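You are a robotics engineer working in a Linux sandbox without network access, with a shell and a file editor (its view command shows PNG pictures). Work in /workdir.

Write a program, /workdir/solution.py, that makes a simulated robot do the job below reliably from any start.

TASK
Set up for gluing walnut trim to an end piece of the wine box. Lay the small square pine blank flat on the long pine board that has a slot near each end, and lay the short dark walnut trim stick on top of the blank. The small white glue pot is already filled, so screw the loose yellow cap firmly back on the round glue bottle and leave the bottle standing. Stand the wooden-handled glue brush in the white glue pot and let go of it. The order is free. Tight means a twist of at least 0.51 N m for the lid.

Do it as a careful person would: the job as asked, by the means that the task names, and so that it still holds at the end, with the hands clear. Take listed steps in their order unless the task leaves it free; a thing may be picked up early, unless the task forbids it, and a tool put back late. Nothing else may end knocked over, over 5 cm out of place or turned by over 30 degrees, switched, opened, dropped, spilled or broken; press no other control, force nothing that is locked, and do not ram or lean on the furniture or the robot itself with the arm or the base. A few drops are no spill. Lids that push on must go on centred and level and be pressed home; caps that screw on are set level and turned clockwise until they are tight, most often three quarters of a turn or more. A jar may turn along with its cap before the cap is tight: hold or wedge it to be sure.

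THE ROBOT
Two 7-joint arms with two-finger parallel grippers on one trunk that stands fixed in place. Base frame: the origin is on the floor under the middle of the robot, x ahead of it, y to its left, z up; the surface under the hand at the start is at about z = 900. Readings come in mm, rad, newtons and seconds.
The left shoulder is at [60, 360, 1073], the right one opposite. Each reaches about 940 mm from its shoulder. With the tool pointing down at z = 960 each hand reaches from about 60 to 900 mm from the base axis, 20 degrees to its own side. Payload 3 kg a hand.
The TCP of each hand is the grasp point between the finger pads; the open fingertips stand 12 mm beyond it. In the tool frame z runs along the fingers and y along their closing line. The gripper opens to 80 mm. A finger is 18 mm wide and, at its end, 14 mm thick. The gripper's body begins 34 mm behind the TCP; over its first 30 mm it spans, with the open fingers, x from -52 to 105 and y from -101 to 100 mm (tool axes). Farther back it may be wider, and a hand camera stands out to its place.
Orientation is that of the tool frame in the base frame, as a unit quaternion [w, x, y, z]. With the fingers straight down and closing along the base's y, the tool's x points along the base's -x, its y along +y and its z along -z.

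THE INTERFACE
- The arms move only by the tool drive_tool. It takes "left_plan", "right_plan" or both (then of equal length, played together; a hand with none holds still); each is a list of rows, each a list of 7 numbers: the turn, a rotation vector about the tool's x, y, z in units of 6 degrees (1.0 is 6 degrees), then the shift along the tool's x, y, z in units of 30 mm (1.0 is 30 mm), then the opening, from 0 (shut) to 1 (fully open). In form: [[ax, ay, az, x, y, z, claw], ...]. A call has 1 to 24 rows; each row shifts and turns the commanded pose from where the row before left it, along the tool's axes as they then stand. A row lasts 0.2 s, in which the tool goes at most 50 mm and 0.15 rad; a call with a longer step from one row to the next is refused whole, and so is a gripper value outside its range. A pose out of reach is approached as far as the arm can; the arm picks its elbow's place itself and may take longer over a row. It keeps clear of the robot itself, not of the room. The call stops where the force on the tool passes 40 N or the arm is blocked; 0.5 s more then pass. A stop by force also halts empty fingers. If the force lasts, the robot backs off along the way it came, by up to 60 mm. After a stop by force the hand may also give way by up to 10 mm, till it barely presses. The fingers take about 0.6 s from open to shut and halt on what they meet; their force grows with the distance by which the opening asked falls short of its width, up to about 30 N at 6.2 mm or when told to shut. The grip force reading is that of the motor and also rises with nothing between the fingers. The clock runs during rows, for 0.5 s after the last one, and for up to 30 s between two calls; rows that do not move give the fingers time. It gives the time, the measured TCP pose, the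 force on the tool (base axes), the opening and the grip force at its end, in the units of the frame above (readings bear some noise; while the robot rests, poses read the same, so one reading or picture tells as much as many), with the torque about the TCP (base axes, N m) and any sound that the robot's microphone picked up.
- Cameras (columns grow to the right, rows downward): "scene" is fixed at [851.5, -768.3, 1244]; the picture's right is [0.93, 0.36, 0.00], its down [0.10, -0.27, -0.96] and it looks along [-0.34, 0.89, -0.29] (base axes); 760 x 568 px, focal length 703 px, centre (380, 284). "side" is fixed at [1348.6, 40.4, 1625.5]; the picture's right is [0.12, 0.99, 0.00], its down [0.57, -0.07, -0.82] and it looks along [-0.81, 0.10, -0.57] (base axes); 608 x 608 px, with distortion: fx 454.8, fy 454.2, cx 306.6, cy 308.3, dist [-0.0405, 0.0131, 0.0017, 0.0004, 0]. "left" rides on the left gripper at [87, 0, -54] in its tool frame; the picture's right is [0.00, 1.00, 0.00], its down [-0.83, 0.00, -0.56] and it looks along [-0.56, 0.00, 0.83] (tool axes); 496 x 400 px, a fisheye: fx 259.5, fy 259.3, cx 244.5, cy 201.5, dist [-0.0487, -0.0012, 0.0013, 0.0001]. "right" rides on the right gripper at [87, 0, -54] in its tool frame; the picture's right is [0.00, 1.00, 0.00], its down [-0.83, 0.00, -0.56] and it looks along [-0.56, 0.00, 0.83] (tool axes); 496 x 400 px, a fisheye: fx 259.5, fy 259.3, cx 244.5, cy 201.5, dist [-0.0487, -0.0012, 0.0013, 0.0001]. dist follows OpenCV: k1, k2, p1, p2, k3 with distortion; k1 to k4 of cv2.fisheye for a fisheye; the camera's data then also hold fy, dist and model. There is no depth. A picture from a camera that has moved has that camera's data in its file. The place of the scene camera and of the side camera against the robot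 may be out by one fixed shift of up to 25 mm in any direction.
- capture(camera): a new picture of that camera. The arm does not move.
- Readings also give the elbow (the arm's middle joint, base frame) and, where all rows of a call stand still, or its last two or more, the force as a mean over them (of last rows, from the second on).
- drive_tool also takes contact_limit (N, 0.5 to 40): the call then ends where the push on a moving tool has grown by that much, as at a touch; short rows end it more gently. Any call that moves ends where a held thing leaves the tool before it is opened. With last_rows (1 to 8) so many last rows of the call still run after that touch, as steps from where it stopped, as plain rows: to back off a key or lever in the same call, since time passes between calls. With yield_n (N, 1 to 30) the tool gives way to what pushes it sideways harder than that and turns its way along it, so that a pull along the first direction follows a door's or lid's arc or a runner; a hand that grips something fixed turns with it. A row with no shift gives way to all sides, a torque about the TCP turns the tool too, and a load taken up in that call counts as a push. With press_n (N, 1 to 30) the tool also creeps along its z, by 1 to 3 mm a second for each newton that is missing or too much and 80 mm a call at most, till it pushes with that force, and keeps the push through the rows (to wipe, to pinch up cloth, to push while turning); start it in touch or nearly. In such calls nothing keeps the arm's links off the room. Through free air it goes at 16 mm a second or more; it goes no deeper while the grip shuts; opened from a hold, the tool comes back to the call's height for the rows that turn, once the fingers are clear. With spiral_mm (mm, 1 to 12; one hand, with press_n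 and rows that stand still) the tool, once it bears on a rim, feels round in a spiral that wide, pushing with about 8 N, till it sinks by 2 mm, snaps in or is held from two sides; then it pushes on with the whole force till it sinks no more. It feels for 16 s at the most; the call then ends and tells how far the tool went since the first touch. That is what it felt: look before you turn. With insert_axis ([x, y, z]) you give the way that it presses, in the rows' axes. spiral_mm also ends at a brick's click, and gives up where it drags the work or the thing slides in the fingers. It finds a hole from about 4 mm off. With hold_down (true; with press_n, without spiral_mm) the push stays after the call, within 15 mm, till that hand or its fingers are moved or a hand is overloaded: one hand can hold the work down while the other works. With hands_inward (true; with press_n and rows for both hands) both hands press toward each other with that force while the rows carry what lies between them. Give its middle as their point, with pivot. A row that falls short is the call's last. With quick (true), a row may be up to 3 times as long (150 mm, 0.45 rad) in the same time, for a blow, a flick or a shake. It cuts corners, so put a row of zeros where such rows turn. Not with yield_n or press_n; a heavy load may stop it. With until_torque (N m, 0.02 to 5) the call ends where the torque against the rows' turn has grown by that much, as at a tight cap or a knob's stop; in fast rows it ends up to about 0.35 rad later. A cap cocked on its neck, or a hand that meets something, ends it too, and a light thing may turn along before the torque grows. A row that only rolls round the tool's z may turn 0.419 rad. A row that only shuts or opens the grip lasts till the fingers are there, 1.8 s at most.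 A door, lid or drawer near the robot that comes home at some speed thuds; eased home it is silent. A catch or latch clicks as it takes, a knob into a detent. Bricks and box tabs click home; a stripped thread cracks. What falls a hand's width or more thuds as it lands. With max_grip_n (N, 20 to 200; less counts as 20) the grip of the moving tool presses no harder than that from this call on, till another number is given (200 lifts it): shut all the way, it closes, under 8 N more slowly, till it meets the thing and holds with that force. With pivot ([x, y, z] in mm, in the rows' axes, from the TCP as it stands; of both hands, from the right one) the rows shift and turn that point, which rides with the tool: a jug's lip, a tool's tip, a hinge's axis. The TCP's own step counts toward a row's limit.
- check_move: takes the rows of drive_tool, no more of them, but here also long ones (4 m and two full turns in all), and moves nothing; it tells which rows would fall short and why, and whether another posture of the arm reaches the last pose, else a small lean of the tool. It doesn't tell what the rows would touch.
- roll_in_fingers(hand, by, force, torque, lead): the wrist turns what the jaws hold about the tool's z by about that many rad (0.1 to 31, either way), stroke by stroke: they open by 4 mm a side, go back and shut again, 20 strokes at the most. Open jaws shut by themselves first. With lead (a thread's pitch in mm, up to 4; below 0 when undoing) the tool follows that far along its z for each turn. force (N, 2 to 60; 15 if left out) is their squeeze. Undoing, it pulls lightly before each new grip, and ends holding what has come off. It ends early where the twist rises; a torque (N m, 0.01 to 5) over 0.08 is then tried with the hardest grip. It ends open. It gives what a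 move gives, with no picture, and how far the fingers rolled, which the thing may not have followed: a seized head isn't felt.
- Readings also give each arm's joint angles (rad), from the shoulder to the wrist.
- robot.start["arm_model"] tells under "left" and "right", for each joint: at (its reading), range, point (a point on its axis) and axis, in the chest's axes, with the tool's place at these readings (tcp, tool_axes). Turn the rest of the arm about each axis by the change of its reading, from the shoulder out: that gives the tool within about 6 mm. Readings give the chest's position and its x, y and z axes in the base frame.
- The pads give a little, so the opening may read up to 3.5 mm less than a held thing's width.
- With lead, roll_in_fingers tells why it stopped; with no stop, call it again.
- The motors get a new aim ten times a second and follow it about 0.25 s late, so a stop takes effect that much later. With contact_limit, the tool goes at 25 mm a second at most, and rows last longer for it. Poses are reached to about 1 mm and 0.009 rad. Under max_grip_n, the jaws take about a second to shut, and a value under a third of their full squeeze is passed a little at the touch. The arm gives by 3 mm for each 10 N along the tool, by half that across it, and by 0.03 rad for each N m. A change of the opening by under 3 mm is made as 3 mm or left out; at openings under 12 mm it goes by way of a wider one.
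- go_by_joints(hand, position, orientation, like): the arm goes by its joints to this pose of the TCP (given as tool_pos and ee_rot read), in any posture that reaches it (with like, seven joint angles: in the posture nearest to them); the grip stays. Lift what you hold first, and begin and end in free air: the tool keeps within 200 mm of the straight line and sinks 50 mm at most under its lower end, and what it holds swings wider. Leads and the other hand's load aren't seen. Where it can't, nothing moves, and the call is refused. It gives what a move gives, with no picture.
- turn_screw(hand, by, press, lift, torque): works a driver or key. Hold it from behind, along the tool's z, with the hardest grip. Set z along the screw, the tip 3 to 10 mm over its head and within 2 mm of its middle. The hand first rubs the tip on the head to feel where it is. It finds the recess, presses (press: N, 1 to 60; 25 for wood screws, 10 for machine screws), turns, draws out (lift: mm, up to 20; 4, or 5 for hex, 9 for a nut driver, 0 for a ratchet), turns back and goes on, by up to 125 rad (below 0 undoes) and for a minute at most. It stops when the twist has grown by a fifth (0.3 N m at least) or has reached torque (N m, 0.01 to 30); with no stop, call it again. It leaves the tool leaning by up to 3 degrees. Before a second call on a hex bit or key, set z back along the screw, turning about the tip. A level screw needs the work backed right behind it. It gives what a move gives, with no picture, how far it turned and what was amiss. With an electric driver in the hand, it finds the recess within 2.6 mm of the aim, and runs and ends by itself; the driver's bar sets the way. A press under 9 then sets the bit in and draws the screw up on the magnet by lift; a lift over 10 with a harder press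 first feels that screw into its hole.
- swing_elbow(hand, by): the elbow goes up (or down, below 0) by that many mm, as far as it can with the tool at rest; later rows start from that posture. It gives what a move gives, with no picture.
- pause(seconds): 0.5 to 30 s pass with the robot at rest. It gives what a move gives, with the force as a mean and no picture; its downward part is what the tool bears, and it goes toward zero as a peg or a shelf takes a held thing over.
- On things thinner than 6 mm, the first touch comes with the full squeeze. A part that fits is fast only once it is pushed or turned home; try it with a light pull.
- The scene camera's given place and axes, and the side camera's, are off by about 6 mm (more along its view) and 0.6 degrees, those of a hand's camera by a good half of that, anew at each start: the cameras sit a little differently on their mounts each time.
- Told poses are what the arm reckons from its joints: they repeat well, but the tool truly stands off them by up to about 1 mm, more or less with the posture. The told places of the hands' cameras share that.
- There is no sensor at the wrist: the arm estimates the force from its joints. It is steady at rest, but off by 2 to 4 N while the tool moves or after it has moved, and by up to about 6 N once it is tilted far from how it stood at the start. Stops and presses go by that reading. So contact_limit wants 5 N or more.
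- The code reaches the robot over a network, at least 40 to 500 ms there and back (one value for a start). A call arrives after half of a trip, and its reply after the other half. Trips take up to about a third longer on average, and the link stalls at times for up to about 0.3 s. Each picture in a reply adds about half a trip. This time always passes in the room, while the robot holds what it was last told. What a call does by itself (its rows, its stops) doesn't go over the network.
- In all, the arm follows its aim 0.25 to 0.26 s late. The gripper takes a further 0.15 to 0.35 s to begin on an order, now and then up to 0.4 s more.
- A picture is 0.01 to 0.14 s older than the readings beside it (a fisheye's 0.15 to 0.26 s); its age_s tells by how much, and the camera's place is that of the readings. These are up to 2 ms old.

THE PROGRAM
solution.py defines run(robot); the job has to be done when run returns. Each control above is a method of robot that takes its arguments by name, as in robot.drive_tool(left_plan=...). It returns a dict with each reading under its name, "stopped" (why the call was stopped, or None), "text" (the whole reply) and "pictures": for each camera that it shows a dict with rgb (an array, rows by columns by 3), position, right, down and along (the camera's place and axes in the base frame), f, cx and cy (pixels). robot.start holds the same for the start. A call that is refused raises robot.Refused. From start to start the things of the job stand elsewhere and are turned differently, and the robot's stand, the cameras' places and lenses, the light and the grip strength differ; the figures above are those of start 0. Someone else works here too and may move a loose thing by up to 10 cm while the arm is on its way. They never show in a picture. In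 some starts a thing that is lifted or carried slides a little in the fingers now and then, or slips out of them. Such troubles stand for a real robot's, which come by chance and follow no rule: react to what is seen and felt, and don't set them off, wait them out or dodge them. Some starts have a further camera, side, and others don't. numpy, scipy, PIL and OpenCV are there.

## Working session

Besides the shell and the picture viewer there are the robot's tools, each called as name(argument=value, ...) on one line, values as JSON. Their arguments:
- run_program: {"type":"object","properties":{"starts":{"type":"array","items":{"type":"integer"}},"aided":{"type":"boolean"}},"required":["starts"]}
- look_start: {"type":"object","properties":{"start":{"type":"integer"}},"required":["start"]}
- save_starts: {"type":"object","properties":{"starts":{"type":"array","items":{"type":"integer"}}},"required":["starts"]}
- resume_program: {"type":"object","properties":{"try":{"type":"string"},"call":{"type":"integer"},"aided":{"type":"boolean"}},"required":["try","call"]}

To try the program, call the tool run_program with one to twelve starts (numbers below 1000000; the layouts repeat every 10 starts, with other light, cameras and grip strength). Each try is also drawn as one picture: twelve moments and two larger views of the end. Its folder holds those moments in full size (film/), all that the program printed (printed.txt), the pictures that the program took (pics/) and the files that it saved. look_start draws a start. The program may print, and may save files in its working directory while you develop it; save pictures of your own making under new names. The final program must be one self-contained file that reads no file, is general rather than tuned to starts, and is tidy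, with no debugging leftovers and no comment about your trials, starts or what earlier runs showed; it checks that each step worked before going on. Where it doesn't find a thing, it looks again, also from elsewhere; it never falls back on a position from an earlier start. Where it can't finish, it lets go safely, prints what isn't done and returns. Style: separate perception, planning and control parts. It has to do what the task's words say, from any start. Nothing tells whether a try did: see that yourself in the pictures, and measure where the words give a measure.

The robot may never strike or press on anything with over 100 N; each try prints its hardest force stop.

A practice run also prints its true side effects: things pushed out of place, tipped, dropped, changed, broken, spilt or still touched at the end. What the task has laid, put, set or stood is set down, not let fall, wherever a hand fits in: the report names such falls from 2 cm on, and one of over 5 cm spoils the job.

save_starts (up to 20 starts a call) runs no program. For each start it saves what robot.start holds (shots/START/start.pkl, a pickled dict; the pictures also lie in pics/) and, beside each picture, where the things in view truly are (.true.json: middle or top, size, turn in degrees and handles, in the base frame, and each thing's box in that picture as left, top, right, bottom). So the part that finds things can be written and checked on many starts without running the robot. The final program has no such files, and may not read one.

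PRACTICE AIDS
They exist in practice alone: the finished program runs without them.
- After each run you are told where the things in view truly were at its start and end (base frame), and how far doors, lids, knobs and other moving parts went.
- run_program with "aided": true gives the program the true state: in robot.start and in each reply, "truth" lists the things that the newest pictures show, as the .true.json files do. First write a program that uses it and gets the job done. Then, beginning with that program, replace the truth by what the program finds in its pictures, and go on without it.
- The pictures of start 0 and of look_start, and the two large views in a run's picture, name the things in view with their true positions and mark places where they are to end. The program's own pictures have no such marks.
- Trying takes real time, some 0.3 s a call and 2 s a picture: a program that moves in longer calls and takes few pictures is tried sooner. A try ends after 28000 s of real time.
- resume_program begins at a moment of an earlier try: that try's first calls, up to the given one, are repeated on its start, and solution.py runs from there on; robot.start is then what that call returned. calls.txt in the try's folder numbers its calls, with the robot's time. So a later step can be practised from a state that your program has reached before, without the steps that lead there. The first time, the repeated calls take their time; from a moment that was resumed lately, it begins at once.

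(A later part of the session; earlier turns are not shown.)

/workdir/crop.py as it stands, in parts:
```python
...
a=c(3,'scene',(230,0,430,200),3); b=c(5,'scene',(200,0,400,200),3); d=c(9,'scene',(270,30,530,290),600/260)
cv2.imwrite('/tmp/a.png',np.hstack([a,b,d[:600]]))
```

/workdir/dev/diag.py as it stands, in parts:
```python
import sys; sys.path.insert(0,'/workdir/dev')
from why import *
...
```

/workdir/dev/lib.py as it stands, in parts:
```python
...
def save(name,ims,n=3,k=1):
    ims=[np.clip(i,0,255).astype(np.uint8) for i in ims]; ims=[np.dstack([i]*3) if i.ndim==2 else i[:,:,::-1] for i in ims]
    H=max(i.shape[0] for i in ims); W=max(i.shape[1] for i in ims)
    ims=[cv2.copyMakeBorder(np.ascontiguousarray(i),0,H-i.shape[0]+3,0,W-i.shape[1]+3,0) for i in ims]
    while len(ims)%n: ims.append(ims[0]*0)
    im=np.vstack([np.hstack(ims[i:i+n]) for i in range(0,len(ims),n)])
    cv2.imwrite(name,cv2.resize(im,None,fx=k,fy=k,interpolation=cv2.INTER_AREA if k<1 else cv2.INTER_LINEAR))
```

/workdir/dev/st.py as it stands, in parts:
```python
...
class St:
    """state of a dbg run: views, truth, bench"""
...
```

run_program(starts=[50,51,62,53,54,55,56,57,58,59], aided=true)

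```text
start 50: the program ran to its end; ended at 1398 s after 783 calls; force stops 0; side effects: none; picture: runs/027_start50/film.png
truly, at the start (base frame, mm): square pine blank middle [559.0, -42.0, 909.0], turned -20.0 degrees; pine board face top [781.0, -35.0, 918.0], turned 57.0 degrees; short walnut trim middle [670.0, -288.0, 905.0], turned 34.0 degrees; round glue bottle middle [518.0, 108.0, 984.0], turned -6.0 degrees; glue brush middle [499.0, 424.0, 905.0], turned 88.0 degrees; glue pot top [748.0, 516.0, 904.0], turned 82.0 degrees; lid middle [650.0, 238.0, 910.0], turned -90.0 degrees; slotted pine board middle [781.0, -35.0, 909.0], turned 57.0 degrees; beech joining wafer middle [777.0, -276.0, 906.0], turned -87.0 degrees; beech joining wafer middle [805.0, -276.0, 906.0], turned -92.0 degrees
truly, at the end (base frame, mm): square pine blank middle [783.0, -34.0, 927.0], turned -33.0 degrees; pine board face top [781.0, -35.0, 918.0], turned 57.0 degrees; short walnut trim middle [781.0, -36.0, 941.0], turned 57.0 degrees; round glue bottle middle [516.0, 108.0, 984.0], turned -9.0 degrees; glue brush middle [747.0, 515.0, 985.0], turned -78.0 degrees; glue pot top [748.0, 516.0, 904.0], turned 82.0 degrees; black stand middle [3120.0, -1841.0, 457.0], turned -90.0 degrees
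truly, parts that move: sliding box lid slides from 0 (shut) to 330 (open) mm: 0 at the start, 0 to 0 on the way, 0 at the end; sanding disc turns from 0 (shut) to 360 (open) degrees: 0 at the start, 0 to 0 on the way, 0 at the end; sander switch turns from -22 (shut) to 22 (open) degrees: -22 at the start, -22 to -22 on the way, -22 at the end
While laying the blank on the board: the blank is not where it was.
The pot is not to be seen.
Not done: standing the brush in the pot.

start 51: the program ran to its end; ended at 1614 s after 781 calls; force stops 0; side effects: none; picture: runs/027_start51/film.png
truly, at the start (base frame, mm): square pine blank middle [281.0, -214.0, 909.0], turned -7.0 degrees; pine board face top [480.0, -312.0, 918.0], turned -90.0 degrees; short walnut trim middle [403.0, -412.0, 905.0], turned 87.0 degrees; round glue bottle middle [449.0, 71.0, 984.0], turned -163.0 degrees; glue brush middle [346.0, 291.0, 905.0], turned 89.0 degrees; glue pot top [778.0, 21.0, 904.0], turned -145.0 degrees; black stand middle [2870.0, -2191.0, 457.0], turned -90.0 degrees; sanding disc middle [703.0, 190.0, 1025.0], turned to 0.0 degrees (shut 0.0, open 360.0); slotted pine board middle [480.0, -312.0, 909.0], turned -90.0 degrees; sanding block middle [560.0, 143.0, 915.0], turned 0.0 degrees; sliding box lid middle [745.0, -363.0, 1000.0], slid to 0.0 (shut 0.0, open 330.0); lid middle [400.0, -22.0, 910.0], turned -90.0 degrees; sander switch middle [775.0, 107.0, 988.0], turned to -22.0 degrees (shut -22.0, open 22.0); pine wine box middle [745.0, -350.0, 956.0], turned -90.0 degrees
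truly, at the end (base frame, mm): square pine blank middle [481.0, -313.0, 927.0], turned 0.0 degrees; pine board face top [480.0, -312.0, 918.0], turned -90.0 degrees; short walnut trim middle [482.0, -315.0, 941.0], turned 90.0 degrees; round glue bottle middle [449.0, 71.0, 984.0], turned -163.0 degrees; glue brush middle [713.0, -4.0, 933.0], turned 20.0 degrees; glue pot top [778.0, 21.0, 904.0], turned -145.0 degrees; tape measure middle [730.0, -80.0, 933.0], turned -20.0 degrees; wine bottle middle [900.0, -70.0, 1050.0], turned -80.0 degrees; sander switch middle [775.0, 107.0, 988.0], turned to -22.0 degrees (shut -22.0, open 22.0); glue pot middle [778.0, 21.0, 920.0], turned -145.0 degrees; sliding box lid middle [745.0, -363.0, 1000.0], slid to 0.0 (shut 0.0, open 330.0); pine wine box middle [745.0, -350.0, 956.0], turned -90.0 degrees; sanding disc middle [703.0, 190.0, 1025.0], turned to 0.0 degrees (shut 0.0, open 360.0); lid middle [449.0, 71.0, 1062.0], turned 16.0 degrees; sanding block middle [560.0, 143.0, 915.0], turned 0.0 degrees; slotted pine board middle [480.0, -312.0, 909.0], turned -90.0 degrees
truly, parts that move: sanding disc turns from 0 (shut) to 360 (open) degrees: 0 at the start, 0 to 0 on the way, 0 at the end; sliding box lid slides from 0 (shut) to 330 (open) mm: 0 at the start, 0 to 0 on the way, 0 at the end; sander switch turns from -22 (shut) to 22 (open) degrees: -22 at the start, -22 to -22 on the way, -22 at the end
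While standing the brush in the pot: there is no room to work.
While standing the brush in the pot: there is no room to work.
While standing the brush in the pot: there is no room to work.
While standing the brush in the pot: there is no room to work.
While standing the brush in the pot: there is no room to work.
While standing the brush in the pot: there is no room to work.
While standing the brush in the pot: there is no room to work.
gs()), ("brush", "bottle"))
                           ~~~~~~~~~^^^^^^^^^^^^^^^^^^^^^^^^^^^^^
  File "solution.py", line 1613, in best
    return next(self.feasible(plans, bodies), None)
  File "solution.py", line 1060, in feasible
    good += self.follow(hand, own, postures[hand], bodies[other(hand)], True) if own else []
            ~~~~~~~~~~~^^^^^^^^^^^^^^^^^^^^^^^^^^^^^^^^^^^^^^^^^^^^^^^^^^^^^^
  File "solution.py", line 2263, in g
    if before: before(self,*a,**k)
               ~~~~~~^^^^^^^^^^^^^
  File "solution.py", line 2291, in guard
    if _tm.time()-t0>GUARD: raise RuntimeError('time guard')
                            ^^^^^^^^^^^^^^^^^^^^^^^^^^^^^^^^
RuntimeError: time guard

start 62: the program ran to its end; ended at 1168 s after 758 calls; force stops 0; side effects: none; picture: runs/027_start62/film.png
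truly, at the start (base frame, mm): square pine blank middle [314.0, 429.0, 909.0], turned 45.0 degrees; pine board face top [501.0, 622.0, 918.0], turned 155.0 degrees; short walnut trim middle [437.0, 334.0, 905.0], turned -59.0 degrees; round glue bottle middle [124.0, 584.0, 984.0], turned -134.0 degrees; glue brush middle [86.0, 817.0, 905.0], turned 113.0 degrees; glue pot top [362.0, 895.0, 904.0], turned 124.0 degrees; black stand middle [3507.0, 906.0, 457.0], turned -45.0 degrees; lid middle [227.0, 692.0, 910.0], turned -45.0 degrees; slotted pine board middle [501.0, 622.0, 909.0], turned 155.0 degrees
truly, at the end (base frame, mm): square pine blank middle [500.0, 626.0, 927.0], turned 156.0 degrees; pine board face top [501.0, 622.0, 918.0], turned 155.0 degrees; short walnut trim middle [500.0, 626.0, 941.0], turned -114.0 degrees; round glue bottle middle [124.0, 584.0, 984.0], turned -134.0 degrees; glue brush middle [361.0, 895.0, 985.0], turned 104.0 degrees; glue pot top [362.0, 895.0, 904.0], turned 124.0 degrees; black stand middle [3507.0, 906.0, 457.0], turned -45.0 degrees; lid middle [124.0, 584.0, 1062.0], turned 59.0 degrees
truly, parts that move: sliding box lid slides from 0 (shut) to 330 (open) mm: 0 at the start, 0 to 0 on the way, 0 at the end; sanding disc turns from 0 (shut) to 360 (open) degrees: 0 at the start, 0 to 0 on the way, 0 at the end; sander switch turns from -22 (shut) to 22 (open) degrees: -22 at the start, -22 to -22 on the way, -22 at the end
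While laying the blank on the board: the blank is not where it was.
The pot is not to be seen.
Not done: standing the brush in the pot.

start 53: the program ran to its end; ended at 1025 s after 624 calls; force stops 0; side effects: none; picture: runs/027_start53/film.png
truly, at the start (base frame, mm): square pine blank middle [600.0, -40.0, 909.0], turned 2.0 degrees; pine board face top [791.0, 84.0, 918.0], turned -85.0 degrees; short walnut trim middle [604.0, -165.0, 905.0], turned 72.0 degrees; round glue bottle middle [566.0, 95.0, 984.0], turned -54.0 degrees; glue brush middle [707.0, 435.0, 905.0], turned -10.0 degrees; glue pot top [836.0, 331.0, 904.0], turned 149.0 degrees; black stand middle [3170.0, -1791.0, 457.0], turned -90.0 degrees; lid middle [700.0, 300.0, 910.0], turned -90.0 degrees; beech joining wafer middle [827.0, -214.0, 906.0], turned -87.0 degrees; beech joining wafer middle [827.0, -276.0, 906.0], turned -94.0 degrees
truly, at the end (base frame, mm): square pine blank middle [791.0, 80.0, 927.0], turned -85.0 degrees; pine board face top [791.0, 84.0, 918.0], turned -85.0 degrees; short walnut trim middle [792.0, 80.0, 941.0], turned 5.0 degrees; round glue bottle middle [562.0, 96.0, 984.0], turned -60.0 degrees; glue brush middle [835.0, 331.0, 984.0], turned 108.0 degrees; glue pot top [836.0, 331.0, 904.0], turned 149.0 degrees; black stand middle [3170.0, -1791.0, 457.0], turned -90.0 degrees
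truly, parts that move: sanding disc turns from 0 (shut) to 360 (open) degrees: 0 at the start, 0 to 0 on the way, 0 at the end; sliding box lid slides from 0 (shut) to 330 (open) mm: 0 at the start, 0 to 0 on the way, 0 at the end; sander switch turns from -22 (shut) to 22 (open) degrees: -22 at the start, -22 to -22 on the way, -22 at the end
The pot is not to be seen.
Not done: standing the brush in the pot.

start 54: the program ran to its end; ended at 1171 s after 722 calls; force stops 0; side effects: none; picture: runs/027_start54/film.png
truly, at the start (base frame, mm): square pine blank middle [498.0, -54.0, 909.0], turned -59.0 degrees; pine board face top [655.0, -40.0, 918.0], turned -88.0 degrees; short walnut trim middle [474.0, -242.0, 905.0], turned -148.0 degrees; round glue bottle middle [626.0, 336.0, 984.0], turned 39.0 degrees; glue brush middle [492.0, 333.0, 905.0], turned -107.0 degrees; glue pot top [753.0, 210.0, 904.0], turned -163.0 degrees; black stand middle [3070.0, -1841.0, 457.0], turned -90.0 degrees; lid middle [600.0, 226.0, 910.0], turned -90.0 degrees; slotted pine board middle [655.0, -40.0, 909.0], turned -88.0 degrees; sanding block middle [760.0, 391.0, 915.0], turned 0.0 degrees; glue pot middle [753.0, 210.0, 920.0], turned -163.0 degrees; beech joining wafer middle [727.0, -288.0, 906.0], turned -87.0 degrees; beech joining wafer middle [755.0, -288.0, 906.0], turned -92.0 degrees; beech joining wafer middle [727.0, -350.0, 906.0], turned -94.0 degrees; sanding disc middle [903.0, 540.0, 1025.0], turned to 0.0 degrees (shut 0.0, open 360.0); shallow steel tray middle [755.0, -319.0, 907.0], turned -90.0 degrees
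truly, at the end (base frame, mm): square pine blank middle [656.0, -41.0, 927.0], turned -88.0 degrees; pine board face top [655.0, -40.0, 918.0], turned -88.0 degrees; short walnut trim middle [657.0, -40.0, 941.0], turned -179.0 degrees; round glue bottle middle [626.0, 337.0, 984.0], turned 39.0 degrees; glue brush middle [753.0, 214.0, 985.0], turned 75.0 degrees; glue pot top [753.0, 210.0, 904.0], turned -163.0 degrees; black stand middle [3070.0, -1841.0, 457.0], turned -90.0 degrees
truly, parts that move: sanding disc turns from 0 (shut) to 360 (open) degrees: 0 at the start, 0 to 0 on the way, 0 at the end; sliding box lid slides from 0 (shut) to 330 (open) mm: 0 at the start, 0 to 0 on the way, 0 at the end; sander switch turns from -22 (shut) to 22 (open) degrees: -22 at the start, -22 to -22 on the way, -22 at the end
The pot is not to be seen.
Not done: standing the brush in the pot.

start 55: the program ran to its end; ended at 1293 s after 687 calls; force stops 0; side effects: none; picture: runs/027_start55/film.png
truly, at the start (base frame, mm): square pine blank middle [568.0, -99.0, 909.0], turned 174.0 degrees; pine board face top [740.0, -134.0, 918.0], turned 110.0 degrees; short walnut trim middle [526.0, -318.0, 905.0], turned -70.0 degrees; round glue bottle middle [533.0, 49.0, 984.0], turned 11.0 degrees; glue brush middle [593.0, 302.0, 905.0], turned 6.0 degrees; glue pot top [760.0, 164.0, 904.0], turned 13.0 degrees; black stand middle [3120.0, -1841.0, 457.0], turned -90.0 degrees; slotted pine board middle [740.0, -134.0, 909.0], turned 110.0 degrees; lid middle [650.0, 123.0, 910.0], turned -90.0 degrees; glue pot middle [760.0, 164.0, 920.0], turned 13.0 degrees; sanding block middle [810.0, 288.0, 915.0], turned 0.0 degrees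; beech joining wafer middle [777.0, -391.0, 906.0], turned -87.0 degrees
truly, at the end (base frame, mm): square pine blank middle [741.0, -134.0, 927.0], turned -160.0 degrees; pine board face top [740.0, -134.0, 918.0], turned 110.0 degrees; short walnut trim middle [741.0, -135.0, 941.0], turned -70.0 degrees; round glue bottle middle [533.0, 49.0, 984.0], turned 12.0 degrees; glue brush middle [758.0, 163.0, 984.0], turned -91.0 degrees; glue pot top [760.0, 164.0, 904.0], turned 13.0 degrees; black stand middle [3120.0, -1841.0, 457.0], turned -90.0 degrees
truly, parts that move: sanding disc turns from 0 (shut) to 360 (open) degrees: 0 at the start, 0 to 0 on the way, 0 at the end; sander switch turns from -22 (shut) to 22 (open) degrees: -22 at the start, -22 to -22 on the way, -22 at the end; sliding box lid slides from 0 (shut) to 330 (open) mm: 0 at the start, 0 to 0 on the way, 0 at the end
The pot is not to be seen.
Not done: standing the brush in the pot.

start 56: the program ran to its end; ended at 1162 s after 686 calls; force stops 0; side effects: none; picture: runs/027_start56/film.png
truly, at the start (base frame, mm): square pine blank middle [525.0, 74.0, 909.0], turned 58.0 degrees; pine board face top [739.0, 35.0, 918.0], turned -90.0 degrees; short walnut trim middle [500.0, -111.0, 905.0], turned -53.0 degrees; round glue bottle middle [574.0, 303.0, 984.0], turned -99.0 degrees; glue brush middle [658.0, 548.0, 905.0], turned 87.0 degrees; glue pot top [761.0, 368.0, 904.0], turned 100.0 degrees; black stand middle [3120.0, -1791.0, 457.0], turned -90.0 degrees; slotted pine board middle [739.0, 35.0, 909.0], turned -90.0 degrees; lid middle [650.0, 302.0, 910.0], turned -90.0 degrees
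truly, at the end (base frame, mm): square pine blank middle [742.0, 34.0, 927.0], turned 90.0 degrees; pine board face top [739.0, 35.0, 918.0], turned -90.0 degrees; short walnut trim middle [743.0, 34.0, 941.0], turned -90.0 degrees; round glue bottle middle [574.0, 303.0, 984.0], turned -101.0 degrees; glue brush middle [760.0, 369.0, 984.0], turned -152.0 degrees; glue pot top [761.0, 368.0, 904.0], turned 100.0 degrees; black stand middle [3120.0, -1791.0, 457.0], turned -90.0 degrees
truly, parts that move: sliding box lid slides from 0 (shut) to 330 (open) mm: 0 at the start, 0 to 0 on the way, 0 at the end; sanding disc turns from 0 (shut) to 360 (open) degrees: 0 at the start, 0 to 0 on the way, 0 at the end; sander switch turns from -22 (shut) to 22 (open) degrees: -22 at the start, -22 to -22 on the way, -22 at the end
The pot is not to be seen.
Not done: standing the brush in the pot.

start 57: the program ran to its end; ended at 1315 s after 772 calls; force stops 0; side effects: none; picture: runs/027_start57/film.png
truly, at the start (base frame, mm): square pine blank middle [544.0, -4.0, 909.0], turned -15.0 degrees; pine board face top [781.0, -9.0, 918.0], turned 113.0 degrees; short walnut trim middle [522.0, -118.0, 905.0], turned -167.0 degrees; round glue bottle middle [556.0, 124.0, 984.0], turned -17.0 degrees; glue brush middle [689.0, 435.0, 905.0], turned 122.0 degrees; glue pot top [733.0, 272.0, 904.0], turned -94.0 degrees; lid middle [650.0, 246.0, 910.0], turned -90.0 degrees; glue pot middle [733.0, 272.0, 920.0], turned -94.0 degrees
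truly, at the end (base frame, mm): square pine blank middle [783.0, -8.0, 927.0], turned 23.0 degrees; pine board face top [781.0, -9.0, 918.0], turned 113.0 degrees; short walnut trim middle [784.0, -8.0, 941.0], turned -157.0 degrees; round glue bottle middle [556.0, 123.0, 984.0], turned -17.0 degrees; glue brush middle [734.0, 270.0, 984.0], turned -64.0 degrees; glue pot top [733.0, 272.0, 904.0], turned -94.0 degrees
truly, parts that move: sanding disc turns from 0 (shut) to 360 (open) degrees: 0 at the start, 0 to 0 on the way, 0 at the end; sander switch turns from -22 (shut) to 22 (open) degrees: -22 at the start, -22 to -22 on the way, -22 at the end; sliding box lid slides from 0 (shut) to 330 (open) mm: 0 at the start, 0 to 0 on the way, 0 at the end
While standing the brush in the pot: the brush is not where it was.
The pot is not to be seen.
Not done: standing the brush in the pot.

start 58: the program ran to its end; ended at 1310 s after 779 calls; force stops 0; side effects: none; picture: runs/027_start58/film.png
truly, at the start (base frame, mm): square pine blank middle [472.0, -192.0, 909.0], turned 100.0 degrees; pine board face top [760.0, -157.0, 918.0], turned 100.0 degrees; short walnut trim middle [601.0, -282.0, 905.0], turned 120.0 degrees; round glue bottle middle [601.0, -62.0, 984.0], turned -69.0 degrees; glue brush middle [494.0, 113.0, 905.0], turned 13.0 degrees; glue pot top [570.0, 238.0, 904.0], turned 14.0 degrees; glue pot middle [570.0, 238.0, 920.0], turned 14.0 degrees; lid middle [634.0, 110.0, 910.0], turned -90.0 degrees; slotted pine board middle [760.0, -157.0, 909.0], turned 100.0 degrees
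truly, at the end (base frame, mm): square pine blank middle [764.0, -156.0, 927.0], turned 99.0 degrees; pine board face top [760.0, -157.0, 918.0], turned 100.0 degrees; short walnut trim middle [763.0, -156.0, 941.0], turned 9.0 degrees; round glue bottle middle [602.0, -63.0, 984.0], turned -69.0 degrees; glue brush middle [547.0, 202.0, 954.0], turned 57.0 degrees; glue pot top [570.0, 238.0, 904.0], turned 14.0 degrees; black stand middle [3070.0, -1891.0, 457.0], turned -90.0 degrees
truly, parts that move: sanding disc turns from 0 (shut) to 360 (open) degrees: 0 at the start, 0 to 0 on the way, 0 at the end; sander switch turns from -22 (shut) to 22 (open) degrees: -22 at the start, -22 to -22 on the way, -22 at the end; sliding box lid slides from 0 (shut) to 330 (open) mm: 0 at the start, 0 to 0 on the way, 0 at the end
The brush is not to be seen.
Not done: standing the brush in the pot.

start 59: the program ran to its end; ended at 1049 s after 656 calls; force stops 0; side effects: none; picture: runs/027_start59/film.png
truly, at the start (base frame, mm): square pine blank middle [562.0, -133.0, 909.0], turned -131.0 degrees; pine board face top [730.0, -171.0, 918.0], turned -90.0 degrees; short walnut trim middle [614.0, -311.0, 905.0], turned -35.0 degrees; round glue bottle middle [556.0, 52.0, 984.0], turned 144.0 degrees; glue brush middle [583.0, 371.0, 905.0], turned -30.0 degrees; glue pot top [841.0, -43.0, 904.0], turned 61.0 degrees; slotted pine board middle [730.0, -171.0, 909.0], turned -90.0 degrees; lid middle [650.0, 119.0, 910.0], turned -90.0 degrees; beech joining wafer middle [777.0, -395.0, 906.0], turned -87.0 degrees; beech joining wafer middle [805.0, -395.0, 906.0], turned -92.0 degrees; sanding block middle [810.0, 284.0,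 915.0], turned 0.0 degrees; beech joining wafer middle [777.0, -457.0, 906.0], turned -94.0 degrees; shallow steel tray middle [805.0, -426.0, 907.0], turned -90.0 degrees; beech joining wafer middle [833.0, -395.0, 906.0], turned -86.0 degrees
truly, at the end (base frame, mm): square pine blank middle [731.0, -170.0, 927.0], turned -90.0 degrees; pine board face top [730.0, -171.0, 918.0], turned -90.0 degrees; short walnut trim middle [731.0, -170.0, 941.0], turned 0.0 degrees; round glue bottle middle [556.0, 52.0, 984.0], turned 144.0 degrees; glue brush middle [841.0, -44.0, 984.0], turned -103.0 degrees; glue pot top [841.0, -43.0, 904.0], turned 61.0 degrees
truly, parts that move: sliding box lid slides from 0 (shut) to 330 (open) mm: 0 at the start, 0 to 0 on the way, 0 at the end; sanding disc turns from 0 (shut) to 360 (open) degrees: 0 at the start, 0 to 0 on the way, 0 at the end; sander switch turns from -22 (shut) to 22 (open) degrees: -22 at the start, -22 to -22 on the way, -22 at the end
The pot is not to be seen.
Not done: standing the brush in the pot.
```

```bash
cd /workdir/runs; for s in 51 58; do echo "=== $s"; awk '/== stand_brush/{f=1} f' 027_start$s/log.txt | cut -c1-230 | head -48; done
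```

```text
=== 51
 802.0 == stand_brush [] call 428 pic 68 real 1071
 802.0 == transfer ['brush'] call 428 pic 68 real 1085
 824.5   begin right c1.1 moving  (0, 0, 36.0, 0)  14 -130
 828.2   at hover p=[344.9 291.4 988.6] w=79.9 F=[-0.4, 1.4, -0.1]
 829.4   watch pic 69 brush [345.6 291.5 900. ] 89 s1.00 err [-0.4  0.5] -0
 832.5   at above p=[346.3 291.6 943.1] w=35.5 F=[0.0, 0.0, 3.4]
 837.2   at grip p=[345.8 291.3 913.7] w=35.5 F=[0.1, 0.5, 1.9]
 838.5   grip brush 13.2 35.5
 845.5   at over p=[334.1 -39.8 926.5] w=13.2 F=[0.3, -0.1, 0.2]
 849.6   lowered 0.8 p=[334.6 -41.  914.3] w=13.2 F=[0.1, 0.9, 1.1]
 852.6    truth brush [335.0, -41.0, 905.0] 89.0 0
 854.1   at away p=[334.7 -40.2 963.3] w=36.0 F=[0.0, -0.1, 1.2]
 879.9   begin left c4.5 standing (180, 30, 36.0, -50) 200
 883.5   at hover p=[ 334.1 -127.1  981.5] w=79.7 F=[-0.1, -0.3, 0.3]
 884.6   watch pic 73 brush [335.4 -40.5 900. ] 89 s1.00 err [0.4 0.5] -0
 888.7   at above p=[ 333.6 -105.7  942.6] w=35.5 F=[-1.2, -0.5, 1.3]
 892.3   at grip p=[334.7 -90.9 916.2] w=35.5 F=[-1.3, 0.3, 0.3]
 893.5   grip brush 13.2 35.3
 899.6   at turned p=[ 603.4   48.8 1042.1] w=13.2 F=[-0.4, -0.8, -0.5]
 904.3   at near p=[ 700.5   -6.4 1087. ] w=13.2 F=[-1.6, -1.4, 0.8]
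 906.0   at over p=[ 765.6   18.4 1088.7] w=13.2 F=[-1.7, -1.5, 0.1]
 940.0   touch 1.3 gap [1.33, 0.37]
 943.6   ease p=[ 766.3   17.3 1036.2] w=13.0 F=[-1.0, -2.5, 0.0] {'name': 'glue brush', 'centre': [777.0, 21.0, 985.0], 'size': [160.0, 19.0, 11.0], 'yaw': 4.0, 'tilt': 91, 'foot_top_z': [905.0, 1066.0]}
 946.6    INHAND brush moved [  9.7  -0.8 -11.7] tilt off -10.1 [763.0, 15.0, 984.0] 20.0 101
 948.5   eased {'name': 'glue brush', 'centre': [763.0, 15.0, 984.0], 'size': [160.0, 19.0, 11.0], 'yaw': 20.0, 'tilt': 101, 'foot_top_z': [904.0, 1063.0]}
 950.9    truth brush [763.0, 15.0, 984.0] 20.0 101
 953.2    truth brush [713.0, -4.0, 933.0] 20.0 160
 953.2   at away p=[ 716.5    0.4 1063.9] w=43.9 F=[-1.1, 0.0, 0.6]
 957.7 == check_brush [] call 523 pic 76 real 1204
 985.2 == inspect ['pot', 'brush'] call 541 pic 79 real 1223
1077.0    pot [777.5  21.3 900. ] 0 s0.91 err [-0.5  0.3] 0 
1077.0    brush [715.5  -2.2 927.6] 20 s1.00 tilt [  0. -20.] err [2.5 1.8] -0 
1077.0 == stand_brush [] call 587 pic 85 real 1289
1077.0 !! TROUBLE in stand_brush there is no room to work pic 84 call 587
1077.0 == let_go [] call 587 pic 85 real 1488
1109.1 == check [] call 589 pic 85 real 1500
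1109.1 == inspect ['pot', 'brush'] call 589 pic 85 real 1500
1133.5    pot [777.5  21.4 900. ] 0 s0.90 err [-0.5  0.4] 0 
1133.5    brush [715.6  -2.3 927.6] 19 s1.00 tilt [  0. -20.] err [2.6 1.7] -1 
1133.5 == stand_brush [] call 605 pic 88 real 1517
1133.5 !! TROUBLE in stand_brush there is no room to work pic 87 call 605
1133.5 == let_go [] call 605 pic 88 real 1717
1166.3 == check [] call 607 pic 88 real 1730
1166.3 == inspect ['pot', 'brush'] call 607 pic 88 real 1730
1204.2    pot [777.5  21.4 900. ] 0 s0.90 err [-0.5  0.4] 0 
1204.2    brush [715.5  -2.3 927.6] 19 s1.00 tilt [  0. -20.] err [2.5 1.7] -1 
1204.2 == stand_brush [] call 628 pic 91 real 1751
1204.2 !! TROUBLE in stand_brush there is no room to work pic 90 call 628
=== 58
 668.2 == stand_brush [] call 387 pic 57 real 843
 680.8   begin left c1.2 standing (0, 0, 36.0, -50) 240
 684.1   at hover p=[444.3 101.5 989.1] w=79.8 F=[0.5, -0.3, 0.9]
 685.1   watch pic 58 brush [491.6 113.4 900. ] 13 s1.00 err [-2.4  0.4] -0
 688.5   at above p=[443.1 103.3 942.5] w=35.7 F=[-0.7, -0.1, 0.7]
 691.5   at grip p=[443.  102.6 913.7] w=35.7 F=[0.2, 0.4, 1.6]
 692.8   grip brush 12.9 37.5
 698.6    INHAND brush moved [0.  1.  4.4] tilt off -3.9 [581.0, 203.0, 995.0] -120.0 49
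 698.6   at turned p=[ 595.2  228.6 1040.9] w=12.9 F=[-0.4, -1.7, 0.4]
 702.6   at near p=[ 529.5  169.9 1088.6] w=12.9 F=[-2.1, -3.9, -0.8]
 705.2   at over p=[ 564.6  230.3 1088.2] w=12.9 F=[0.1, -3.0, -1.4]
 729.1   touch 3.1 gap [3.11, 0.11]
 732.3   ease p=[ 564.9  231.  1038.5] w=12.9 F=[0.7, -5.3, 0.4] {'name': 'glue brush', 'centre': [571.0, 242.0, 986.0], 'size': [160.0, 19.0, 11.0], 'yaw': 63.0, 'tilt': 94, 'foot_top_z': [905.0, 1066.0]}
 735.3    INHAND brush moved [ -3.1   0.1 -18.7] tilt off -17.5 [562.0, 225.0, 982.0] 60.0 108
 737.1   eased {'name': 'glue brush', 'centre': [562.0, 225.0, 982.0], 'size': [160.0, 19.0, 11.0], 'yaw': 60.0, 'tilt': 108, 'foot_top_z': [904.0, 1060.0]}
 739.5    truth brush [562.0, 225.0, 982.0] 60.0 108
 741.7    truth brush [547.0, 202.0, 954.0] 57.0 146
 741.7   at away p=[ 534.5  179.  1033.7] w=44.1 F=[0.1, -2.8, -0.3]
 746.3 == check_brush [] call 445 pic 61 real 915
 763.4 == inspect ['pot', 'brush'] call 458 pic 64 real 926
 819.5 == sweep [] call 486 pic 70 real 1007
 984.4    pot [568.8 238.1 900. ] 0 s0.88 err [-1.2  0.1] 0 
 984.4    brush [568.8 238.  900. ] 0 s0.00 err [21.8 36. ] -57 MISSING
 984.4 == check [] call 603 pic 98 real 1229
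 984.4 == inspect ['bottle'] call 603 pic 98 real 1229
1039.6    bottle [601.6 -62.4 900. ] 0 s1.00 err [-0.4  0.6] 0 
1039.6 == inspect ['board', 'trim', 'blank'] call 619 pic 101 real 1257
1060.8    board [ 759.9 -156.9  900. ] 100 s0.88 err [-0.1  0.1] 0 
1060.8    trim [ 761.8 -155.8  936. ] 9 s1.00 err [-1.2  0.2] -0 
1060.8    blank [ 763.3 -156.1  918. ] 99 s0.98 err [-0.7 -0.1] -0 
1060.8 == inspect ['pot', 'brush'] call 632 pic 104 real 1271
1125.2 == sweep [] call 664 pic 110 real 1340
1210.9   no route left
1310.1    pot [568.7 238.1 900. ] 0 s0.90 err [-1.3  0.1] 0 
1310.1    brush [568.8 238.  900. ] 0 s0.00 err [21.8 36. ] -57 MISSING
1310.1 end real 1558 twist 0.8275
```

```bash
cd /workdir/runs; grep -h "remeasure\|slid\|lowered\|TROUBLE\|NOTED\|stopped" 027_start5[0345679]/log.txt 027_start62/log.txt | grep -v "torque grew" | cut -c1-170; grep -h "touch \|eased\|begin.*standing" 027_*/log.txt | cut -c1-130
```

```text
 544.9   lowered 0.2 p=[515.5 108.4 978.5] w=56.6 F=[-1.5, -2.1, -1.2]
 612.0 !! TROUBLE in watch the blank is not where it was pic 42 call 338
 731.4   slid True p=[514.5 -16.2 932.2] w=44.0 F=[0.8, -2.5, 8.5]
 732.7   remeasure pic 52 False blank [510.6 -21.6 900. ] 180 s0.00 err [-6.4 12.4] 5
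 739.0   remeasure pic 53 True blank [517.7 -34.7 900. ] 175 s0.99 err [ 0.7 -0.7] 0
 778.3   slid True p=[514.6 -41.5 932. ] w=43.8 F=[1.8, 2.8, 12.8]
 779.6   remeasure pic 57 False blank [512.2 -46.1 900. ] 165 s0.00 err [-1.8 -6.1] -6
 782.0   slid True p=[491.6 -42.  931.8] w=44.0 F=[2.5, 1.1, 12.0]
 787.9   remeasure pic 58 True blank [493.7 -41.4 900. ] 171 s1.00 err [ 0.7 -0.4] -0
 836.9   lowered 0.3 p=[760.2 -21.  981.7] w=17.8 F=[0.7, -2.6, -1.1]
 916.4   lowered 1.1 p=[783.4 -33.9 950.6] w=11.0 F=[-1.5, -1.8, 0.9]
 410.6   lowered 0.5 p=[563.3  96.2 979. ] w=55.7 F=[-1.5, -1.4, 3.0]
 493.0   slid True p=[568.4 -46.6 931.7] w=43.7 F=[4.4, -2.0, 11.8]
 494.1   remeasure pic 37 False blank [564.6 -41.  900. ] -0 s0.00 err [-0.4 -0. ] -0
 499.7   remeasure pic 38 True blank [564.2 -40.9 900. ] 1 s1.00 err [0.2 0.1] 1
 537.8   slid True p=[567.4 -47.  931.6] w=43.8 F=[1.9, -2.7, 12.9]
 538.9   remeasure pic 42 False blank [563.5 -41.5 900. ] -0 s0.00 err [-0.5 -0.5] -0
 540.9   slid True p=[543.7 -46.4 931.9] w=43.7 F=[4.2, -2.5, 12.4]
 546.1   remeasure pic 43 True blank [538.8 -40.6 900. ] 0 s1.00 err [-0.2  0.4] 0
 596.0   lowered -0.3 p=[789.4 109.3 981.1] w=17.8 F=[2.1, 0.2, 1.8]
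 653.9   lowered -0.5 p=[792.9  80.8 949. ] w=11.0 F=[0.5, 0.1, 2.5]
 362.0   lowered 0.1 p=[525.8 514.3 917.1] w=38.6 F=[-1.5, 0.4, 0.5]
 507.0   lowered 0.0 p=[623.8 335.7 987.3] w=56.8 F=[4.1, -1.7, 0.9]
 571.5   slid True p=[464.3 -56.6 931.9] w=43.6 F=[5.2, -1.1, 10.5]
 572.6   remeasure pic 47 False blank [462.8 -53.4 900. ] 90 s0.00 err [-11.2   0.6] -19
 578.3   remeasure pic 48 True blank [473.3 -52.6 900. ] 109 s1.00 err [0.3 1.4] -0
 613.1   slid True p=[463.  -56.6 931.8] w=43.6 F=[4.6, -2.3, 12.7]
 614.1   remeasure pic 52 False blank [461.6 -53.4 900. ] 90 s0.00 err [-8.4 -0.4] -17
 616.2   slid True p=[443.6 -55.3 931.9] w=43.6 F=[2.2, 0.1, 12.0]
 621.6   remeasure pic 53 True blank [450.3 -50.7 900. ] 107 s1.00 err [-0.7  1.3] -0
 657.1   slid True p=[451.7 -55.4 931.8] w=43.9 F=[-0.3, 1.6, 11.6]
 658.1   remeasure pic 57 False blank [450.2 -52.2 900. ] 90 s0.00 err [-1.8 -0.2] -14
 659.8   slid True p=[445.9 -53.8 931.8] w=43.6 F=[5.0, -0.9, 9.8]
 665.2   remeasure pic 58 True blank [445.4 -49.5 900. ] 104 s1.00 err [-0.6  1.5] -0
 702.6   lowered -0.2 p=[627.4 -40.  987.9] w=17.8 F=[-1.2, -0.8, -1.9]
 766.1   lowered 0.6 p=[656.  -39.9 950.1] w=11.2 F=[1.3, -2.5, 3.3]
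 500.6   lowered -0.1 p=[529.4  48.9 977.9] w=56.3 F=[3.1, 0.3, -2.0]
 573.7   slid True p=[ 518.3 -145.3  931.7] w=43.5 F=[3.6, 3.6, 11.3]
 575.0   remeasure pic 43 False blank [ 511.3 -139.   900. ] -180 s0.00 err [-1.7 -1. ] 0
 581.9   remeasure pic 44 True blank [ 512.3 -137.7  900. ] -180 s1.00 err [-0.7  0.3] 0
 618.9   slid True p=[ 519.2 -144.3  931.8] w=43.5 F=[5.7, 1.3, 12.8]
 620.2   remeasure pic 48 False blank [ 512.2 -138.1  900. ] -180 s0.00 err [-0.8 -0.1] 0
 622.7   slid True p=[ 494.9 -144.2  931.7] w=43.5 F=[6.0, 1.9, 13.3]
 628.7   remeasure pic 49 True blank [ 488.4 -137.1  900. ] -180 s1.00 err [-0.6  0.9] 0
 678.8   lowered 0.1 p=[ 714.8 -143.4  981.5] w=17.7 F=[-1.0, 0.9, -0.6]
 758.2   lowered 0.2 p=[ 741.1 -134.   949.7] w=11.0 F=[1.2, 0.3, 1.9]
 349.1   lowered -0.2 p=[545.5 -54.8 916.8] w=38.4 F=[-2.0, -0.3, 1.4]
 514.1   lowered -0.2 p=[571.2 303.2 976.9] w=56.2 F=[0.3, -0.1, -0.4]
 581.9   slid True p=[517.9  28.4 931.6] w=44.1 F=[0.3, 3.8, 11.6]
 583.0   remeasure pic 47 False blank [511.   34.8 900. ] 90 s0.00 err [-0.  -1.2] 7
 585.1   slid True p=[501.8  26.8 931.6] w=43.3 F=[3.6, 2.6, 12.8]
 591.5   remeasure pic 48 True blank [494.3  35.  900. ] 83 s1.00 err [-0.7  0. ] 0
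 635.3   lowered 0.3 p=[711.6  34.4 988.4] w=17.5 F=[0.5, 2.0, 1.1]
 721.2   lowered 0.5 p=[742.6  34.2 950. ] w=11.0 F=[-1.5, 0.5, 2.4]
 504.5   lowered -0.1 p=[554.6 122.6 978.3] w=57.3 F=[1.9, -1.3, -0.6]
 572.4   slid True p=[516.5  -9.4 932.1] w=43.5 F=[5.4, 2.2, 11.4]
 573.5   remeasure pic 43 False blank [512.7  -4.  900. ] 180 s0.00 err [-0.3  1. ] 1
 579.9   remeasure pic 44 True blank [512.5  -5.2 900. ] 179 s1.00 err [ 0.5 -0.2] -0
 625.7   slid True p=[516.1   1.5 931.2] w=43.5 F=[-0.8, 6.0, 14.6]
 626.9   remeasure pic 48 False blank [512.2  -4.  900. ] 179 s0.00 err [0.2 2. ] 0
 629.3   slid True p=[492.5  -1.5 931.3] w=43.5 F=[-0.2, 1.1, 13.6]
 635.0   remeasure pic 49 True blank [489.7  -6.5 900. ] 179 s1.00 err [0.7 1.5] 0
 686.3   lowered -0.6 p=[757.8 -17.8 980.8] w=17.8 F=[1.5, -0.1, 0.7]
 765.0   lowered -0.2 p=[783.8  -7.9 951.5] w=11.0 F=[0.6, 0.3, 1.8]
 837.0 !! TROUBLE in watch the brush is not where it was pic 65 call 473
 443.7   lowered 0.0 p=[553.6  51.1 977.4] w=57.0 F=[-1.0, -1.3, 1.7]
 512.6   slid True p=[ 519.4 -138.7  931.5] w=43.7 F=[2.7, -0.4, 11.6]
 513.7   remeasure pic 43 False blank [ 512.4 -132.2  900. ] 90 s0.00 err [-2.6 -0.2] 9
 519.2   remeasure pic 44 True blank [ 513.8 -132.7  900. ] 83 s0.99 err [-0.2 -0.7] 2
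 555.5   slid True p=[ 519.4 -140.1  931.7] w=44.1 F=[0.8, -0.7, 12.3]
 556.6   remeasure pic 48 False blank [ 512.4 -133.6  900. ] 90 s0.00 err [-0.6 -0.6] 8
 558.3   slid True p=[ 502.5 -139.8  931.8] w=44.1 F=[4.4, -2.2, 13.1]
 563.4   remeasure pic 49 True blank [ 494.7 -133.4  900. ] 83 s1.00 err [-0.3 -0.4] 1
 602.3   lowered 0.8 p=[ 702.6 -171.1  988.9] w=17.5 F=[0.8, -1.2, 5.1]
 670.3   lowered 0.9 p=[ 731.7 -170.1  950.4] w=11.0 F=[-0.8, 0.5, 1.0]
 267.1   lowered -0.1 p=[515.9 290.7 913.4] w=11.0 F=[-1.7, -0.4, 2.0]
 287.6 !! TROUBLE in watch the blank is not where it was pic 34 call 169
 386.5   slid True p=[358.2 383.5 931.9] w=43.7 F=[4.5, 3.4, 12.8]
 387.6   remeasure pic 44 False blank [354.8 372.4 900. ] 75 s0.00 err [-2.2  0.4] 3
 392.9   remeasure pic 45 True blank [354.5 370.2 900. ] 72 s1.00 err [-1.5 -0.8] 0
 436.6   slid True p=[367.1 370.8 931.7] w=44.5 F=[0.8, 5.0, 13.1]
 437.6   remeasure pic 49 False blank [363.6 360.  900. ] 75 s0.00 err [-2.4  1. ] 1
 439.8   slid True p=[353.  348.7 931.9] w=44.1 F=[4.9, 4.3, 14.2]
 444.9   remeasure pic 50 True blank [348.9 333.9 900. ] 75 s1.00 err [-2.1 -1.1] -0
 487.2   lowered 0.5 p=[524.3 611.6 981.9] w=17.9 F=[-2.2, 0.6, 1.9]
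 546.3   lowered 0.7 p=[500.6 625.9 950.2] w=11.0 F=[-0.6, 2.0, 2.6]
 604.1   lowered 1.6 p=[ 494.6  290.  1062.6] w=33.1 F=[0.3, -0.9, 3.1]
 623.6 !! TROUBLE in call go_by_joints was refused: it found no way there; nothing moved pic 67 call 369
 748.9   lowered 0.0 p=[491.2 284.  977.9] w=55.9 F=[3.0, 1.4, 0.1]
 802.2   lowered 0.0 p=[ 124.3  584.8 1066. ] w=38.8 F=[-1.3, 1.2, 0.1]
 979.4   begin left c1.0 standing (180, 10, 36.0, -50) 140
1042.9   touch 0.7 gap [0.84, 0.29]
1051.8   eased {'name': 'glue brush', 'centre': [747.0, 515.0, 985.0], 'size': [160.0, 19.0, 11.0], 'yaw': -78.0, 'tilt': 90, 'foo
 879.9   begin left c4.5 standing (180, 30, 36.0, -50) 200
 940.0   touch 1.3 gap [1.33, 0.37]
 948.5   eased {'name': 'glue brush', 'centre': [763.0, 15.0, 984.0], 'size': [160.0, 19.0, 11.0], 'yaw': 20.0, 'tilt': 101, 'foot
 687.0   begin left c2.4 standing (0, -10, 36.0, -50) 120 50 0
 743.4   touch 0.7 gap [0.79, 0.4]
 751.3   eased {'name': 'glue brush', 'centre': [835.0, 331.0, 984.0], 'size': [160.0, 19.0, 11.0], 'yaw': 108.0, 'tilt': 90, 'foo
 819.0   begin left c5.4 standing (180, 20, 36.0, -66) 260 110 0
 865.0   touch 4.4 gap [4.45, 0.08]
 871.3   eased {'name': 'glue brush', 'centre': [753.0, 214.0, 985.0], 'size': [160.0, 19.0, 11.0], 'yaw': 75.0, 'tilt': 94, 'foot
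 844.9   begin left c1.0 standing (0, 0, 36.0, -50) 100
 908.7   touch 1.4 gap [1.71, 0.33]
 917.0   eased {'name': 'glue brush', 'centre': [758.0, 163.0, 984.0], 'size': [160.0, 19.0, 11.0], 'yaw': -91.0, 'tilt': 90, 'foo
 768.6   begin left c1.7 standing (0, 0, 36.0, -50) 140 50 0
 817.5   touch 5.5 gap [5.5, 0.35]
 826.0   eased {'name': 'glue brush', 'centre': [760.0, 369.0, 984.0], 'size': [160.0, 19.0, 11.0], 'yaw': -152.0, 'tilt': 90, 'fo
 827.8   begin left c4.3 standing (180, 0, 36.0, -25) 120
 886.9   begin left c1.6 standing (0, 0, 36.0, -50) 120
 949.6   touch 0.2 gap [0.64, 0.29]
 958.2   eased {'name': 'glue brush', 'centre': [734.0, 270.0, 984.0], 'size': [160.0, 19.0, 11.0], 'yaw': -64.0, 'tilt': 91, 'foo
 680.8   begin left c1.2 standing (0, 0, 36.0, -50) 240
 729.1   touch 3.1 gap [3.11, 0.11]
 737.1   eased {'name': 'glue brush', 'centre': [562.0, 225.0, 982.0], 'size': [160.0, 19.0, 11.0], 'yaw': 60.0, 'tilt': 108, 'foo
 708.4   begin left c1.1 standing (0, 0, 36.0, -50) 100
 764.2   touch 0.3 gap [0.66, 0.07]
 771.9   eased {'name': 'glue brush', 'centre': [841.0, -44.0, 984.0], 'size': [160.0, 19.0, 11.0], 'yaw': -103.0, 'tilt': 90, 'fo
 838.3   begin left c4.0 standing (0, 0, 36.0, -66) 300 50 0
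 900.0   touch -0.2 gap [0.9, 0.16]
 907.7   eased {'name': 'glue brush', 'centre': [361.0, 895.0, 985.0], 'size': [160.0, 19.0, 11.0], 'yaw': 104.0, 'tilt': 90, 'foo
```

```bash
cd /workdir/runs; grep -h "  ease p" 02[347]*/log.txt | sed 's/.*centre//; s/size.*yaw//' | cut -c1-80 | awk '{print $(NF-2)}' | sort | uniq -c; grep "begin.*standing" 024_start40/log.txt; grep -A8 "eased" 027_start54/log.txt | cut -c1-200; cat > /tmp/t.py <<'EOF'
import sys; sys.path.insert(0,'/workdir/dev')
from ev import *
ims=[]
for r in (50,51,53,54,55,58,62):
    s=St(f'027_start{r}')
    i=[i for i,p in enumerate(s.pics) if 12<p[2]<14.5 and p[3]['brush']['tilt']>30][0]
    im=s.pics[i][1]['rgb'].copy(); cv2.putText(im,str(r),(5,390),0,.6,(0,255,0)); ims.append(im)
s=St('027_start55'); ims+= [s.pics[43][1]['rgb'],s.pics[48][1]['rgb']]
save('/tmp/a.png',ims,3)
EOF
OMP_NUM_THREADS=1 python3 /tmp/t.py
```

```text
     23 'foot_top_z':
 746.4   begin left c1.0 standing (180, 10, 36.0, -50) 140
 871.3   eased {'name': 'glue brush', 'centre': [753.0, 214.0, 985.0], 'size': [160.0, 19.0, 11.0], 'yaw': 75.0, 'tilt': 94, 'foot_top_z': [904.0, 1065.0]}
 873.7    truth brush [753.0, 214.0, 985.0] 75.0 94
 876.0   at away p=[ 740.3  144.8 1070.5] w=44.2 F=[-0.7, -2.6, -0.2]
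 880.4 == check_brush [] call 528 pic 76 real 1075
 901.5 == check [] call 541 pic 79 real 1087
 901.5 == inspect ['bottle'] call 541 pic 79 real 1087
 921.9    bottle [626.1 337.8 900. ] 0 s1.00 err [0.1 0.8] 0 
 921.9 == check_brush [] call 555 pic 82 real 1098
 941.4 == inspect ['board', 'trim', 'blank'] call 568 pic 85 real 1109
```

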